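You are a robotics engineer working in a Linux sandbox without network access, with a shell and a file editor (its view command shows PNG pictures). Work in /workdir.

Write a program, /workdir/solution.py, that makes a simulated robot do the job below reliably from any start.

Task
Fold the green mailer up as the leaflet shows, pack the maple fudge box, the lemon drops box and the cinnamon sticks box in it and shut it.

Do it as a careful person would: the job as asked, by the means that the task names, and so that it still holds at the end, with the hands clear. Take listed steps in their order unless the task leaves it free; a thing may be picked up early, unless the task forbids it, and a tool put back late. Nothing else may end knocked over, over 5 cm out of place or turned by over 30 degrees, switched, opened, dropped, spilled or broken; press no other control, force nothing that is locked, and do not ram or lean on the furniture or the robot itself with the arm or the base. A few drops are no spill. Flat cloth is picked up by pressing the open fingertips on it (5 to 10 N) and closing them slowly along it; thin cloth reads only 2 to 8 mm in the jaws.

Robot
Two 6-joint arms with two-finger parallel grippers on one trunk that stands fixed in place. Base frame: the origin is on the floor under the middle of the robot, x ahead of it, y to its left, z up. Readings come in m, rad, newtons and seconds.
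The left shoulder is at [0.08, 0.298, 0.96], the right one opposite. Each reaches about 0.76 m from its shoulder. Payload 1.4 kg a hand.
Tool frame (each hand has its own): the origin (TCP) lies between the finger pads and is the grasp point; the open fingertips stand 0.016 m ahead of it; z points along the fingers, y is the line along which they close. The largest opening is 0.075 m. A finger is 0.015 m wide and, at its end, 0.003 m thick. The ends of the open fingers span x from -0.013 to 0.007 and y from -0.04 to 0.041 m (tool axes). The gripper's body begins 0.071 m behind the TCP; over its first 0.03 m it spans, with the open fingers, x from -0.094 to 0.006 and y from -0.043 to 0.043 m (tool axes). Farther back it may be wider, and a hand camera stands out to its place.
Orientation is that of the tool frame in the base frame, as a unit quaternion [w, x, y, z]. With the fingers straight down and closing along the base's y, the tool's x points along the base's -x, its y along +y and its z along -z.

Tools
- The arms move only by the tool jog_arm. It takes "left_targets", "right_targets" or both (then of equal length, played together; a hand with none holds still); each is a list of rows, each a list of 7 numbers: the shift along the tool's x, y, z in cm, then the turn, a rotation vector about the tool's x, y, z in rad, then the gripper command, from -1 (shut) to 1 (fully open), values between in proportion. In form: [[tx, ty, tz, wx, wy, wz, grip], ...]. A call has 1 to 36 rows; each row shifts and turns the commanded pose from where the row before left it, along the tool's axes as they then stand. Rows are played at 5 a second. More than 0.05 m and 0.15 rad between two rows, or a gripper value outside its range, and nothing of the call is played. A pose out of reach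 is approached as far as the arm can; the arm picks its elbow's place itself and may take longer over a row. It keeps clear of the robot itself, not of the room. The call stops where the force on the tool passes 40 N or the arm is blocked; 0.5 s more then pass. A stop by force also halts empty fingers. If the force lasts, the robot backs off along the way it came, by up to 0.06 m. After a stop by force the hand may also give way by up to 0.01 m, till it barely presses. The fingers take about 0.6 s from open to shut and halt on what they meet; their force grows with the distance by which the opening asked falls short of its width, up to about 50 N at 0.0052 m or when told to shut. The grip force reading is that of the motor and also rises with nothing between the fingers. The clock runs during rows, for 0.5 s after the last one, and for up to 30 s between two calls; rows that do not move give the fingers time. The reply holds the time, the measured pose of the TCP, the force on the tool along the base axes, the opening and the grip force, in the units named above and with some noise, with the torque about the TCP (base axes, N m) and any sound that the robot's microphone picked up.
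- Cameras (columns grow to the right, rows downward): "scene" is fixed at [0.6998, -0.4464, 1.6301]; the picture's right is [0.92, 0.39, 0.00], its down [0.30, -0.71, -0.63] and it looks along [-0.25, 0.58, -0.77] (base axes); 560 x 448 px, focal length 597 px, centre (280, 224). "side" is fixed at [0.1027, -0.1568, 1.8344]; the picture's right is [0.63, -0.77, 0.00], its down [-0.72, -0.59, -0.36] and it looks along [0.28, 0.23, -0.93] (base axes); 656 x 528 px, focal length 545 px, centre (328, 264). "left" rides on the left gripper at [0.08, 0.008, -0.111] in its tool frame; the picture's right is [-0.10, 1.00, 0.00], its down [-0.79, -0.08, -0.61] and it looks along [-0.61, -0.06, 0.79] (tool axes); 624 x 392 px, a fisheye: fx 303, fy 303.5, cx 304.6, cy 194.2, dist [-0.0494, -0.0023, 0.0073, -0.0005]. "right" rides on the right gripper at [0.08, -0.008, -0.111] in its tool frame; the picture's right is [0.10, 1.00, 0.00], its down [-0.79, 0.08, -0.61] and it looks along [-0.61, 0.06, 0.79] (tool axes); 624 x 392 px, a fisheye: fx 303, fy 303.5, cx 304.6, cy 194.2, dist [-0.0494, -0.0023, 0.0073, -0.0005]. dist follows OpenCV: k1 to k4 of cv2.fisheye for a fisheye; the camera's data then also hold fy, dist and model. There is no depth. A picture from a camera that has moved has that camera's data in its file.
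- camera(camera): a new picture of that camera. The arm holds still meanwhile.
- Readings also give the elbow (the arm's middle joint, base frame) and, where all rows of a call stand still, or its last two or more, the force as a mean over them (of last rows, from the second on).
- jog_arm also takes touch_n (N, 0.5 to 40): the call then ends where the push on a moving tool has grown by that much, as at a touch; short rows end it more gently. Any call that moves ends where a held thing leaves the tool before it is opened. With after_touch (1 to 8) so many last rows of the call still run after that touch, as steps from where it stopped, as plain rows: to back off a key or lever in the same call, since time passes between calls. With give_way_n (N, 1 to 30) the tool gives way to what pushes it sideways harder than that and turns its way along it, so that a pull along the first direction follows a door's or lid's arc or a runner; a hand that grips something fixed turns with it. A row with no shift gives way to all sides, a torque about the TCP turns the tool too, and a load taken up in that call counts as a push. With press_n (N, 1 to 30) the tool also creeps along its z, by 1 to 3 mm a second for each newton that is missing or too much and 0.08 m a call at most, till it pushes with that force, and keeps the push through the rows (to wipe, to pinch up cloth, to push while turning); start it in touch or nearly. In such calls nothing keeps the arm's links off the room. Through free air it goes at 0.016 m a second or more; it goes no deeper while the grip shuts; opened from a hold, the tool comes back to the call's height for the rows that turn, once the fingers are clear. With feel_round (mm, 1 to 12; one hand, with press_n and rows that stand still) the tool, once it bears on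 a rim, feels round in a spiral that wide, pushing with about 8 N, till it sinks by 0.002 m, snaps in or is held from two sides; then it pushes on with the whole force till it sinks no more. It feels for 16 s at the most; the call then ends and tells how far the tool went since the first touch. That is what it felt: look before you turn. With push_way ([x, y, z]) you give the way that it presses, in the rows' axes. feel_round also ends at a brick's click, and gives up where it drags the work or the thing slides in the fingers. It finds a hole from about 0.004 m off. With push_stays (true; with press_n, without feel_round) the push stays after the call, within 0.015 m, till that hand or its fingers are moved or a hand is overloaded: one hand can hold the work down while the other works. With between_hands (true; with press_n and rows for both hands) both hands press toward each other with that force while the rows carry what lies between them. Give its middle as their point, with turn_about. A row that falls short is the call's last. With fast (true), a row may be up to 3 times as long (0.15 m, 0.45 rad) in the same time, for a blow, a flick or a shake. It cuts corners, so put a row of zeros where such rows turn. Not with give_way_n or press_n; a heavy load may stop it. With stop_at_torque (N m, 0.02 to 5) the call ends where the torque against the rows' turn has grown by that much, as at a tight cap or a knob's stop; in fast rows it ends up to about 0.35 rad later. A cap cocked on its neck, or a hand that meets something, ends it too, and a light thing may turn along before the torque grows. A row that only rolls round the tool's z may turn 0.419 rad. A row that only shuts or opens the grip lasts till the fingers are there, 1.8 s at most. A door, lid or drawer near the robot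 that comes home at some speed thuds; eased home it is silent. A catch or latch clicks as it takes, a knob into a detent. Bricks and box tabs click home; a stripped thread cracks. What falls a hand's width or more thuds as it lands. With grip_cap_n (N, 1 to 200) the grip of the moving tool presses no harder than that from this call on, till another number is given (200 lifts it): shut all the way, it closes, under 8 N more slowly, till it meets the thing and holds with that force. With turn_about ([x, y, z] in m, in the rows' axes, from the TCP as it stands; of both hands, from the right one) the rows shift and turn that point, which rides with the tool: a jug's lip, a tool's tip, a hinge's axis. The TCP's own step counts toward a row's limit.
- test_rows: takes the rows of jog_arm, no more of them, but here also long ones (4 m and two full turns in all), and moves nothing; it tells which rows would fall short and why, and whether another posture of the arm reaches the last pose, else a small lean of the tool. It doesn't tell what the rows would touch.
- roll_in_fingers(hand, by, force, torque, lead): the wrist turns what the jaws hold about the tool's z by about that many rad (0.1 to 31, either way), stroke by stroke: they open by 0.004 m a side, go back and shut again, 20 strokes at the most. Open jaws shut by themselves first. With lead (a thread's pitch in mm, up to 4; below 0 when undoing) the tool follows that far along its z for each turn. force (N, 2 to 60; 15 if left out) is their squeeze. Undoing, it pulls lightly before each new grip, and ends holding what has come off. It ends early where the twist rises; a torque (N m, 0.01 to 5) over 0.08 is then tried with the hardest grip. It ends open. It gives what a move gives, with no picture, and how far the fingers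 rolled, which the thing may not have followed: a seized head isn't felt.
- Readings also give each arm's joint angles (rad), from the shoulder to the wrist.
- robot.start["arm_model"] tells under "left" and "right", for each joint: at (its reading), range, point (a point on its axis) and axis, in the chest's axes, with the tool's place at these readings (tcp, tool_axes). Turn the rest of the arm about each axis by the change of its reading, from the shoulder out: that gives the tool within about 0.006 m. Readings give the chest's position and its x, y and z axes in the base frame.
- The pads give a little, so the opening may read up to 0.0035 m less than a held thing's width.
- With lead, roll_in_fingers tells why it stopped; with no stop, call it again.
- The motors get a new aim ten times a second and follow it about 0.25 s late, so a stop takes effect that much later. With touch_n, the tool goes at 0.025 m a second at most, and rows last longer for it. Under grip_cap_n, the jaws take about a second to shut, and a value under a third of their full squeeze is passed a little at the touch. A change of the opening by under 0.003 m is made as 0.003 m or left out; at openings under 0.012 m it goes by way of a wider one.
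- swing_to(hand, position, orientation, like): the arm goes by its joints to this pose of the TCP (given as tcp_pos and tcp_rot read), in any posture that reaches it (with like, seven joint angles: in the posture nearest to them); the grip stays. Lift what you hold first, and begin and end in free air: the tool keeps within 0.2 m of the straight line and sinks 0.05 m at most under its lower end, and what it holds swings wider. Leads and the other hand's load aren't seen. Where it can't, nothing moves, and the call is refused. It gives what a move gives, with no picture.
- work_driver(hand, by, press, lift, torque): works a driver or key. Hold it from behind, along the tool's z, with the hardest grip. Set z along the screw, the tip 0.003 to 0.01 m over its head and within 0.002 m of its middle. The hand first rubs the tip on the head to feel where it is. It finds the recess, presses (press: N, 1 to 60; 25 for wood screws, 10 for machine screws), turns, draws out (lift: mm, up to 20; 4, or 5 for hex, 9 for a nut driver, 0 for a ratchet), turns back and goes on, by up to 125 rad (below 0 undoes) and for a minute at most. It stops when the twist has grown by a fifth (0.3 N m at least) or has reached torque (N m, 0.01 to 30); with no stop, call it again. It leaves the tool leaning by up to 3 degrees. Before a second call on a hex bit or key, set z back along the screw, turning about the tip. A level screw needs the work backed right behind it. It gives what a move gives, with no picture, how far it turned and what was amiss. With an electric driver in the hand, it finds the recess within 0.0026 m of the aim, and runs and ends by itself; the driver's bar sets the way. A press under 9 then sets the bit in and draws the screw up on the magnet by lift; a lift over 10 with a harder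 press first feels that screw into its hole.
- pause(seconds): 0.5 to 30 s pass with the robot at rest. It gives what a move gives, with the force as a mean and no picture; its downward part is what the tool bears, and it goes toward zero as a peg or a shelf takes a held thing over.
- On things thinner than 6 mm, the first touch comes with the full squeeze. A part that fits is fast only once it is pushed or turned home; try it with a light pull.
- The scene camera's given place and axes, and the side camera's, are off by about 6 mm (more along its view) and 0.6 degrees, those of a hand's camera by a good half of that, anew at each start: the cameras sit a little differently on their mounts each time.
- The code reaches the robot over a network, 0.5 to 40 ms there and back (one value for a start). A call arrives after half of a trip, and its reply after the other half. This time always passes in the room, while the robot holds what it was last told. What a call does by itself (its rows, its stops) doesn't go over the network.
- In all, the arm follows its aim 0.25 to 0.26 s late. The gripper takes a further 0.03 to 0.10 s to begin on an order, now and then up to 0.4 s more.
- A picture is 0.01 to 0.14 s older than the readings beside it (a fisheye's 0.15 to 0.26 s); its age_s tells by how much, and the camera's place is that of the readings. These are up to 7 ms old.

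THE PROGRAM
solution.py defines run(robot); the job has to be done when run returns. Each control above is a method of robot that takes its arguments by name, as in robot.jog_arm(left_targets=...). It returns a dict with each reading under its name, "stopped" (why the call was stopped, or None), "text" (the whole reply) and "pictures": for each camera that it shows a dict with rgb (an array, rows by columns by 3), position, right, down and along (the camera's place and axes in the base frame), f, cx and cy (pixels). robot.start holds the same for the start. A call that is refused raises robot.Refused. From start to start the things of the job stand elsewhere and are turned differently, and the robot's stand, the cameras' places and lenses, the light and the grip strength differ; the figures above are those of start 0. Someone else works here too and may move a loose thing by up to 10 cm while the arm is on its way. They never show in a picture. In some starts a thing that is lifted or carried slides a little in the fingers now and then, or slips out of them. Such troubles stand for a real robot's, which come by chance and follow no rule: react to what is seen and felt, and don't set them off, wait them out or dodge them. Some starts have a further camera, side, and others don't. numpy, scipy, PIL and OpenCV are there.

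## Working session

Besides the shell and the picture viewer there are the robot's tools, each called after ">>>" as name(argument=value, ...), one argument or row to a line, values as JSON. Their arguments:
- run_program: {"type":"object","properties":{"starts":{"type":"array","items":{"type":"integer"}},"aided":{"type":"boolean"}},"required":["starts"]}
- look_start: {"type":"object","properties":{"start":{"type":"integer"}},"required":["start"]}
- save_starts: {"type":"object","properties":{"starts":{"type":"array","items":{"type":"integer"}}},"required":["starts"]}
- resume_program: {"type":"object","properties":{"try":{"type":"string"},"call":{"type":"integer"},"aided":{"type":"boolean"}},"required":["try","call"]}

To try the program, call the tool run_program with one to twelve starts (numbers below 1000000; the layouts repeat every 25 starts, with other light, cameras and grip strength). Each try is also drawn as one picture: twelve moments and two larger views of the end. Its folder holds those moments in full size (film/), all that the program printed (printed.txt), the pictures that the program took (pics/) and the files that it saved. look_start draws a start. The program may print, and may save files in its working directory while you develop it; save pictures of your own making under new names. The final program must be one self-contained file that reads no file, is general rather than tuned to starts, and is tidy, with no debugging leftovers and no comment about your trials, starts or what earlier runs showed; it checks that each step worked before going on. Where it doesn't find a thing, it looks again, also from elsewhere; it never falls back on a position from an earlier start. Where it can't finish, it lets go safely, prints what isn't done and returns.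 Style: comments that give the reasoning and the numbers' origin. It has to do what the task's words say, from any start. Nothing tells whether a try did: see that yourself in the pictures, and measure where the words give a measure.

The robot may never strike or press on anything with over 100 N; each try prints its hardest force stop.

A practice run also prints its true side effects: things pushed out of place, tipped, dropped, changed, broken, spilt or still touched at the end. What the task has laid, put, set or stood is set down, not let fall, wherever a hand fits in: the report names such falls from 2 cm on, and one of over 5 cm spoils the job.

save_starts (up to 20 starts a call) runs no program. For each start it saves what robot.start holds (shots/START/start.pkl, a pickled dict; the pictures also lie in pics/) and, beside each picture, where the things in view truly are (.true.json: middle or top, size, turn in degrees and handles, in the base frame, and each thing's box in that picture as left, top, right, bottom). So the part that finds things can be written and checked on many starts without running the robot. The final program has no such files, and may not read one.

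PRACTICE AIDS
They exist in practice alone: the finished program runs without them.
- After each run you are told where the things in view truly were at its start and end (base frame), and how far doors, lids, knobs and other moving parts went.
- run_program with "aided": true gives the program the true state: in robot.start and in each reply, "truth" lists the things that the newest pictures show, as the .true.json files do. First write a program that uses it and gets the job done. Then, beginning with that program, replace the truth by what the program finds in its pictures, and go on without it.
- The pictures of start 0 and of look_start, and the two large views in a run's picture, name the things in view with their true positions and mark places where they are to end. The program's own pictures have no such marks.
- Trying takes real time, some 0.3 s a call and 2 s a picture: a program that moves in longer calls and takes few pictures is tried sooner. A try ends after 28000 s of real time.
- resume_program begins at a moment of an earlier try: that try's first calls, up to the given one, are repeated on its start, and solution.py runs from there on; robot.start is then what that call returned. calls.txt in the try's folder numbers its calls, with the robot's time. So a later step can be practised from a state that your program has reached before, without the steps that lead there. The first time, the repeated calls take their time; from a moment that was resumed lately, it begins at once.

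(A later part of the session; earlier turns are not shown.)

```bash
cd /workdir && ls && wc -l src/*.py
```

```text
T.pkl
a.txt
b.txt
cam.py
ed.py
feas.py
jt58.pkl
leaf.pkl
lib.py
lint.py
looks.pkl
mk.sh
nn.sh
off.py
old
pics
runs
sheet.py
shots
slerp.py
solution.py
src
src_062
src_065
src_066
src_070
src_071
src_old1
start0
t1.py
t10.py
t11.py
t12.py
t13.py
t14.py
t15.py
t16.py
t17.py
t18.py
t19.py
t2.py
t20.py
t21.py
t22.py
t23.py
t24.py
t25.py
t26.py
t27.py
t28.py
t29.py
t3.py
t30.py
t31.py
t32.py
t33.py
t34.py
t35.py
t36.py
t37.py
t38.py
t39.py
t4.py
t40.py
t41.py
t42.py
t43.py
t44.py
t45.py
t46.py
t47.py
t48.py
t49.py
t5.py
t50.py
t51.py
t52.py
t53.py
t6.out
t6.py
t6a.txt
t6b.out
t6b.txt
t7.py
t8.py
t9.py
top.py
tt.py
v
x_aid.py
x_aid2.py
x_f.py
x_p.py
x_run.py
   121 src/a_arm.py
   179 src/b_move.py
    53 src/c_shape.py
   120 src/d_mailer.py
   145 src/dbg.py
   347 src/e_plan.py
   414 src/f_see.py
   125 src/f_things.py
   129 src/g_act.py
   213 src/h_jobs.py
   111 src/i_pack.py
    91 src/j_shut.py
   199 src/k_folds.py
   194 src/l_watch.py
   362 src/m_hands.py
   165 src/n_job.py
  2968 total
```

```bash
cd /workdir && cat src/k_folds.py
```

```text
# --------------------------------------------------- the folds, in their order
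class Fold:
    """The work on one crease: its strokes, how they are played, the angles that they leave and the least that will do."""

    def __init__(self, name, least, act, jobs, result, holds=None, hands=HANDS, locks=False):
        self.name, self.least, self.act, self.jobs = name, least, act, jobs
        self.result, self.holds, self.hands, self.locks = result, holds, hands, locks

    def done(self, mailer):
        return mailer.angle(self.name) >= self.least


def strip_holds(m):
    return hold_jobs(m, -1) + hold_jobs(m, 1)


def strip_pinch(side):
    strip = [f'{part} {side}' for part in ('inner', 'top', 'outer')]
    return Fold(strip[0], 12, 'pinch', lambda m: pinch_jobs(m, strip[0], [(SIDES[side] * 171.5, 0)], (*strip, 'table')), {strip[0]: 22})


def both_ears(wall, angle):
    return {f'{wall} ear {side}': angle for side in SIDES}


def ear_folds(side, holds, hand):
    return [Fold(name, 78, 'push', lambda m, name=name: ear_jobs(m, name, 152), {name: 87}, holds, [hand])
            for name in (f'back ear {side}', f'front ear {side}')]


def strip_fold(side, holds, hand):
    result = {f'outer {side}': 90, f'top {side}': 79, f'inner {side}': 101, f'front ear {side}': 90, f'back ear {side}': 90, 'front': 89, 'back': 89}
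    return Fold(f'outer {side}', 85, 'roll_strip', lambda m: strip_jobs(m, side), result, holds, [hand], locks=True)


def wing_fold(side, hand):
    """Under 92 degrees, a wing comes down on top of the side wall."""
    return Fold('wing ' + side, 92, 'push', lambda m: wing_jobs(m, side, 158), {'wing ' + side: 98}, handle_jobs, [hand])


BESIDE_FRONT = ('front ear L', 'front ear R', 'outer L', 'outer R', 'floor', 'front', 'table')
BESIDE_BACK = ('back ear L', 'back ear R', 'wing L', 'wing R', 'outer L', 'outer R', 'back', 'table')
# A wall is first raised by an ear: there, both fingertips find an edge.
FRONT = [Fold('front', 12, 'pinch_ear', lambda m: pinch_jobs(m, 'front', [(-105, -55), (105, -55)], BESIDE_FRONT), {'front': 20}),
         Fold('front', 55, 'raise_front', lambda m: pinch_jobs(m, 'front', [(x, -57.5) for x in (-70, -30, 30, 70)], BESIDE_FRONT, True), {'front': 73}),
         strip_pinch('R')]
# The strips' ends are pinched up early, while nothing stands in the hand's way; the right one then also
# clears the boxes' board. Where a wall is folded nearly flat, its ears meet the side strips and are bent back.
WALLS = [strip_pinch('L'),
         Fold('back', 12, 'pinch_ear', lambda m: pinch_jobs(m, 'back', [(-108, 55), (108, 55)], BESIDE_BACK), {'back': 19}),
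         Fold('back', 50, 'swing', lambda m: back_jobs(m, 128), {'back': 66, 'lid': 0}, strip_holds),
         Fold('back', 84, 'swing_over', lambda m: lid_jobs(m, 154), {'back': 91, 'lid': -31, **both_ears('back', -39)}, strip_holds, ['left']),
         Fold('front', 84, 'push_over', lambda m: front_jobs(m, 155), {'front': 93, **both_ears('front', -37)}, strip_holds, ['left']),
         *ear_folds('L', strip_holds, 'left'),
         *(Fold(wall, 86, 'nudge', lambda m, wall=wall: nudge_jobs(m, wall), {wall: 91}, strip_holds, ['left']) for wall in ('back', 'front')),
         strip_fold('L', strip_holds, 'left')]
RIGHT_SIDE = [*ear_folds('R', side_wall_jobs, 'right'), strip_fold('R', side_wall_jobs, 'right')]
# The tuck flap is only half folded: its spring is what holds the lid shut.
LID = [Fold('tuck', 55, 'swing', lambda m: tuck_jobs(m, 118), {'tuck': 69, 'lid': -38}, handle_jobs),
       wing_fold('L', 'left'), wing_fold('R', 'right'),
       Fold('lid', 85, 'shut', shut_jobs, {'lid': 91, 'tuck': 90, 'wing L': 95, 'wing R': 95})]


# ---------------------------------------------------------- where to work
# How deep the mailer may cut into the room's blocks on its way: as far as they are larger than
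# the things, or, if there is no other way, so far that a strip's end nudges a box on its board.
GRAZE = (0.006, 0.018)


class Ways:
    """The mailer's cheapest ways to all places of a grid round it; the closer a way passes anything, the more it costs."""

    def __init__(self, room, mailer, handles, turning, graze):
        half = np.array([26, 26, 30 * turning])
        self.cells = np.indices(2 * half + 1).reshape(3, -1).T - half
        self.places, self.start = mailer.place + self.cells * [0.01, 0.01, 4 * DEG], len(self.cells) // 2
        middles, gap = self.places[:, :2], np.full(len(self.cells), -9.0)
        reach = cdist(middles, [base[:2] for base in BASE.values()]).min(1)
        near = (reach < 0.5) & (middles[:, 0] > 0.19) & (np.linalg.norm(middles - room.cleared[:2], axis=1) < 0.26)
        near &= np.abs(self.places[:, 2] + np.pi / 3) < max(1.3, abs(mailer.yaw + np.pi / 3) + 0.01)    # the lid stays on the far side
        near |= np.abs(self.cells[:, :2]).max(1) < 11 * (not near[self.start])    # someone may have pushed it out of these bounds
        for part in np.array_split(np.flatnonzero(near), 20):
            gap[part] = room.fits(mailer, self.places[part])
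        if not mailer.flat():    # close to the trunk, no hand has room at a wall; that hardly depends on y
            row, held = near & (self.cells[:, 1] == 0) & (middles[:, 0] < 0.36), np.ones(len(gap), bool)
            held[row] = np.max([job.rank(Room(room.heed), hand, self.places[row]).max(1) for job in handles for hand in HANDS], 0) > -1
            gap[~held.reshape(2 * half + 1).all(1, keepdims=True).repeat(2 * half[1] + 1, 1).ravel()] = -9
        free = gap > min(-graze, gap[self.start] - 0.002)
        nodes, toll = np.flatnonzero(free), 1 + (np.maximum(0.024 - gap, 0) / 0.005) ** 2    # pictures place things within some 0.01 m
        steps = np.array(list(itertools.product((-1, 0, 1), repeat=3)))
        cells = self.cells[nodes, None] + steps
        a, b = np.repeat(nodes, len(steps)), np.ravel_multi_index((cells + half).reshape(-1, 3).T, 2 * half + 1, mode='clip')
        length = 0.01 * np.linalg.norm(self.cells[a] - self.cells[b], axis=1)
        graph = csr_matrix(((length * (toll[a] + toll[b]) / 2)[free[b]], (a[free[b]], b[free[b]])), (len(gap),) * 2)
        self.cost, self.before = dijkstra(graph, indices=self.start, return_predecessors=True)
        self.restful = np.isfinite(self.cost) & (gap > min(0.004, gap[self.start] - 0.001))

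    def ends(self, strides):
        """Some of the places at which the mailer may stand, and what it costs to go there, as metres of spare room."""
        ends = np.flatnonzero(self.restful & np.all(self.cells % strides == 0, 1))
        return self.places[ends], 0.01 * self.cost[ends] + 0.002 * (ends != self.start)

    def to(self, place):
        nodes = [np.abs(self.places - place).sum(1).argmin()]
        while nodes[-1] != self.start:
            nodes.append(self.before[nodes[-1]])
        way = self.places[nodes[::-1]]
        for _ in range(3):    # rounds off the grid's corners
            way[1:-1] += (way[:-2] + way[2:] - 2 * way[1:-1]) / 4
        return way


def top_rank(room, jobs, hand, places):
    return np.max([job.rank(room, hand, places, care=0.6).max(1, initial=-1) for job in jobs], 0)


def folding_places(room, mailer, ways, folds):
    """Places at which all these folds can be made, the roomiest first."""
    places, cost = ways.ends(2 if ways.cells[:, 2].any() else 1)
    if mailer.flat():    # the walls are folded with the lid away from the robot, so it had better turn that way at once
        cost += 0.01 * np.abs(places[:, 2] + np.pi / 2)
    shape, tasks = mailer.placed(), []
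    for fold in folds:
        tasks.append((fold.jobs(shape), fold.holds and fold.holds(shape), fold.hands))
        shape = shape.bent(fold.result)
    for jobs, _, hands in sorted(tasks, key=lambda task: sum(job.spare.size * len(job.steps) for job in task[0])):
        score = np.max([top_rank(room, jobs, hand, places) for hand in hands], 0)
        places, cost = (a[score > -1] for a in (places, cost + score.max(initial=0) - score))
    for place in places[np.argsort(cost)][:40]:
        if all(best_pair(room, jobs, holds, place, hands)[1] for jobs, holds, hands in tasks if holds):
            yield place


def packing_places(room, mailer, ways, boxes):
    """Places at which the boxes still outside can be packed, with as few as can be put down on the way."""
    places, cost = ways.ends([4, 4, 5])
    transfers = [Transfer(mailer, box, level) for level, box in enumerate(boxes) if not box.packed]
    found = []
    for place, price in zip(places[np.argsort(cost)], np.sort(cost)):
        if len(found) > 5 and price > min(total for total, _ in found):
            break
        for transfer in transfers[::-1]:
            price += transfer.price(room, mailer.placed(place))
            if price > 1:
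                break
        else:
            found.append((price, place))
    for _, place in sorted(found, key=lambda pair: pair[0]):
        if all(transfer.plan(room, mailer.placed(place)) for transfer in transfers):
            yield place


def in_one_hand(room, jobs, way):
    """Grips that follow a way one after the other, each as far as it can."""
    ranks, legs, at = [(job, hand, job.rank(room, hand, way)) for job in jobs for hand in HANDS], [], 0
    while at < len(way) - 1:
        count, score, k, job, hand = max(((np.sum(worst > -1), worst[worst > -1].min(initial=1), k, job, hand) for job, hand, rank in ranks
                                          for k, worst in enumerate(np.minimum.accumulate(rank[at:]).T)), key=lambda found: found[:2])
        if count < 2:
            return None
        legs.append(([Stroke(job, hand, k, score, way[at])], way[at + 1:at + count]))
        at += count - 1
    return legs


def in_both_hands(room, jobs, way):
    """Card that one hand presses on the table does not turn along with it; two hands far apart do turn it."""
    def best(job, hand, part, rest=None):
        rank = job.rank(room, hand, part[::-2], rest).min(0)
        return Stroke(job, hand, rank.argmax(), rank.max(), part[0])
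    if np.ptp(way[:, 2]) < DEG:
        return in_one_hand(room, jobs, way)
    for count in sorted({len(way), min(len(way), 12), min(len(way), 6)})[::-1]:
        part, pairs = way[:count], []
        for first in (best(job, 'right', part) for job in jobs):
            if first.score > -1:
                rest = first.bulk(part[::3])
                for job in jobs:
                    lever = np.linalg.norm(job.steps[-1].point - first.steps[-1].point)
                    if lever > 0.18 and (second := best(job, 'left', part, rest)).score > -1:
                        pairs.append((min(first.score, second.score) + 0.01 * lever, [first, second]))
        if pairs:
            later = in_both_hands(room, jobs, way[count - 1:])
            return None if later is None else [(max(pairs, key=lambda pair: pair[0])[1], part[1:]), *later]
    return None


def plan_slide(room, mailer, search, things, graze):
    """The legs of the mailer's way to the first place that a search offers: the grips of each, and the places that it passes."""
    jobs = [job for job in handle_jobs(mailer.placed()) if len(job.kept)]
    for turning in (False, True)[not mailer.flat():]:
        ways = Ways(room, mailer, jobs, turning, graze)
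        for way in map(ways.to, itertools.islice(search(room, mailer, ways, things), 12)):
            legs = [] if len(way) == 1 else (in_both_hands if mailer.flat() else in_one_hand)(room, jobs, way) if jobs else None
            if legs is not None:
                return legs
    return None
```

```bash
cd /workdir && cat src/n_job.py
```

```text
# ------------------------------------------------------------------ the job
class Packer(Hands):
    chance = np.random.default_rng(0)

    def relocate(self, search, things, graze=GRAZE[0]):
        """Slides the mailer to the first place that a search offers and to which there is a way."""
        for _ in range(4):
            self.release()
            legs = plan_slide(self.room, self.mailer, search, things, graze)
            if legs is None:
                break
            print('relocate', [([s.hand for s in S], *way[-1][:2].round(3).tolist(), round(way[-1][2] / DEG)) for S, way in legs])    #D
            try:
                for strokes, way in legs:
                    self.slide(strokes, way)
                    self.review(strokes[-1].hand, {})
                return True
            except Failed as trouble:
                print(f'While moving the mailer: {trouble}.')
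                self.review(strokes[-1].hand, {})
        return False

    def make_room_for(self, folds):
        """One place for all these folds if there is any, else one for the first few."""
        counts = sorted({min(len(folds), n) for n in (99, 5, 3, 1)}, reverse=True)
        if not any(self.relocate(folding_places, folds[:n], graze) for graze in GRAZE for n in counts):
            raise NoPlace(f'there is no place at which the {folds[0].name} can be folded')

    def review(self, hand, result):
        """Inspects the mailer; if it is not made out, once more with both hands out of the way."""
        try:
            self.inspect(hand, result)
        except Failed as trouble:
            print(f'While looking: {trouble}.')
            self.hands_off()
            self.inspect(other(hand), result)

    def ready(self, fold, tries):
        """Gives a stroke for a fold, if there is one here; the other hand then holds the mailer, if that is needed."""
        def jobs():    # after some tries, the next best strokes get their turn
            found = fold.jobs(self.mailer.placed())
            for job in found:
                job.cost = job.cost + self.chance.uniform(0, 0.002 * max(tries - 2, 0))
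            return found
        if self.holder and fold.holds and other(self.holder.hand) in fold.hands:
            rest = self.bulk(self.holder.hand)
            for stroke in best_strokes(self.room, jobs(), other(self.holder.hand), self.mailer.place, rest, 3):
                if apart(stroke.bulk(), rest) > 0.012:
                    return stroke
        self.release()
        _, stroke, hold = best_pair(self.room, jobs(), fold.holds and fold.holds(self.mailer.placed()), self.mailer.place, fold.hands)
        if hold:
            self.park(stroke.hand)
            self.grab(hold)
        return stroke

    def make(self, fold, later):
        """Works on a crease until the pictures show it folded."""
        for tries in range(12):
            if fold.done(self.mailer):
                return
            stroke, result = None, {}
            try:
                stroke = self.ready(fold, tries)
                if not stroke:
                    self.make_room_for([fold, *later])
                    continue
                print(f'--- {fold.name} {fold.act} {stroke.hand} {stroke.score * 1000:.0f}')    #D
                result = fold.result
                getattr(self, fold.act)(stroke)
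            except NoPlace:
                raise
            except Failed as trouble:
                print(f'While folding the {fold.name}: {trouble}.')
                result = {} if isinstance(trouble, Moved) else result
            self.review(stroke.hand if stroke else self.free_hands()[0], result)
            if fold.done(self.mailer):    # what a fold does to the other creases is surer than a poor view of them
                others = {name: angle for name, angle in result.items() if 'ear' in name != fold.name and abs(self.mailer.angle(name) - angle) > 12}
                self.eyes.expect(*((fold.result, 1) if fold.locks else (others, 4)))
        if not fold.done(self.mailer):
            raise Failed(f'the {fold.name} does not stay folded')

    def fold_all(self, folds):
        self.make_room_for(folds)
        for k, fold in enumerate(folds):
            self.make(fold, folds[k + 1:])
        self.release()

    def free(self, box):
        """Draws a box clear of whatever keeps the fingers from it."""
        plan = plan_freeing(self.room, self.mailer, box)
        if plan:
            print('--- free', box.name, plan[0].hand, plan[1][-1])    #D
            try:
                self.draw_box(*plan, box)
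            except Failed as trouble:
                print(f'While drawing the {box.name} box clear: {trouble}.')
            self.locate(box)
        return bool(plan)

    def pack(self, box, level):
        for _ in range(10):
            plan = Transfer(self.mailer, box, level).plan(self.room, self.mailer)
            if not plan:
                if not (self.free(box) or any(self.relocate(packing_places, self.boxes[:n]) for n in range(len(self.boxes), level, -1))):
                    break
                continue
            fetch, put, _ = plan
            print(f'--- {box.name} {plan[0].hand} {plan[0].score * 1000:.0f}', plan[2])    #D
            try:
                self.lift_box(fetch, box)
                self.set_box(put, box)
            except Failed as trouble:
                print(f'While packing the {box.name} box: {trouble}.')
                self.unload(fetch, box)
                self.review(fetch.hand, {})
            self.locate(box)
            if box.packed:
                return
        raise Failed(f'the {box.name} box is not in the mailer')

    def prepare_packing(self):    #D
        for box in self.boxes:    #D
            self.locate(box)    #D
        self.relocate(packing_places, self.boxes)    #D

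    def pack_all(self):
        for box in self.boxes:
            self.locate(box)
        self.relocate(packing_places, self.boxes)
        for level, box in enumerate(self.boxes):
            self.pack(box, level)

    def shut_lid(self):
        self.fold_all(LID)
        for hand in HANDS:
            self.park(hand)
        self.wait(3)    # a lid that is not held by its tuck comes up again
        self.review(HANDS[0], {'lid': self.mailer.angle('lid')})
        self.make(LID[-1], [])

    def hands_off(self):
        """Lets go of everything and takes both hands away."""
        for act in (self.release, *(functools.partial(step, hand) for step in (self.lower_load, self.park) for hand in HANDS)):
            try:
                act()
            except Failed as trouble:
                print(f'While taking the hands away: {trouble}.')


def run(robot):
    packer = Packer(robot)
    steps = [('finding the things', packer.survey), ('calibrating the hands', packer.calibrate),
             ('raising the front wall', lambda: packer.fold_all(FRONT)), ('folding the walls', lambda: packer.fold_all(WALLS)),
             ('folding the right side', lambda: packer.fold_all(RIGHT_SIDE)), ('packing the boxes', packer.pack_all), ('shutting the lid', packer.shut_lid)]
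    try:
        while steps:
            steps[0][1]()
            del steps[0]
        print('The mailer is folded, packed and shut.')
    except Failed as trouble:
        print(f'Stopped, since {trouble}. Not done: {", ".join(name for name, _ in steps)}.')
    packer.hands_off()
```

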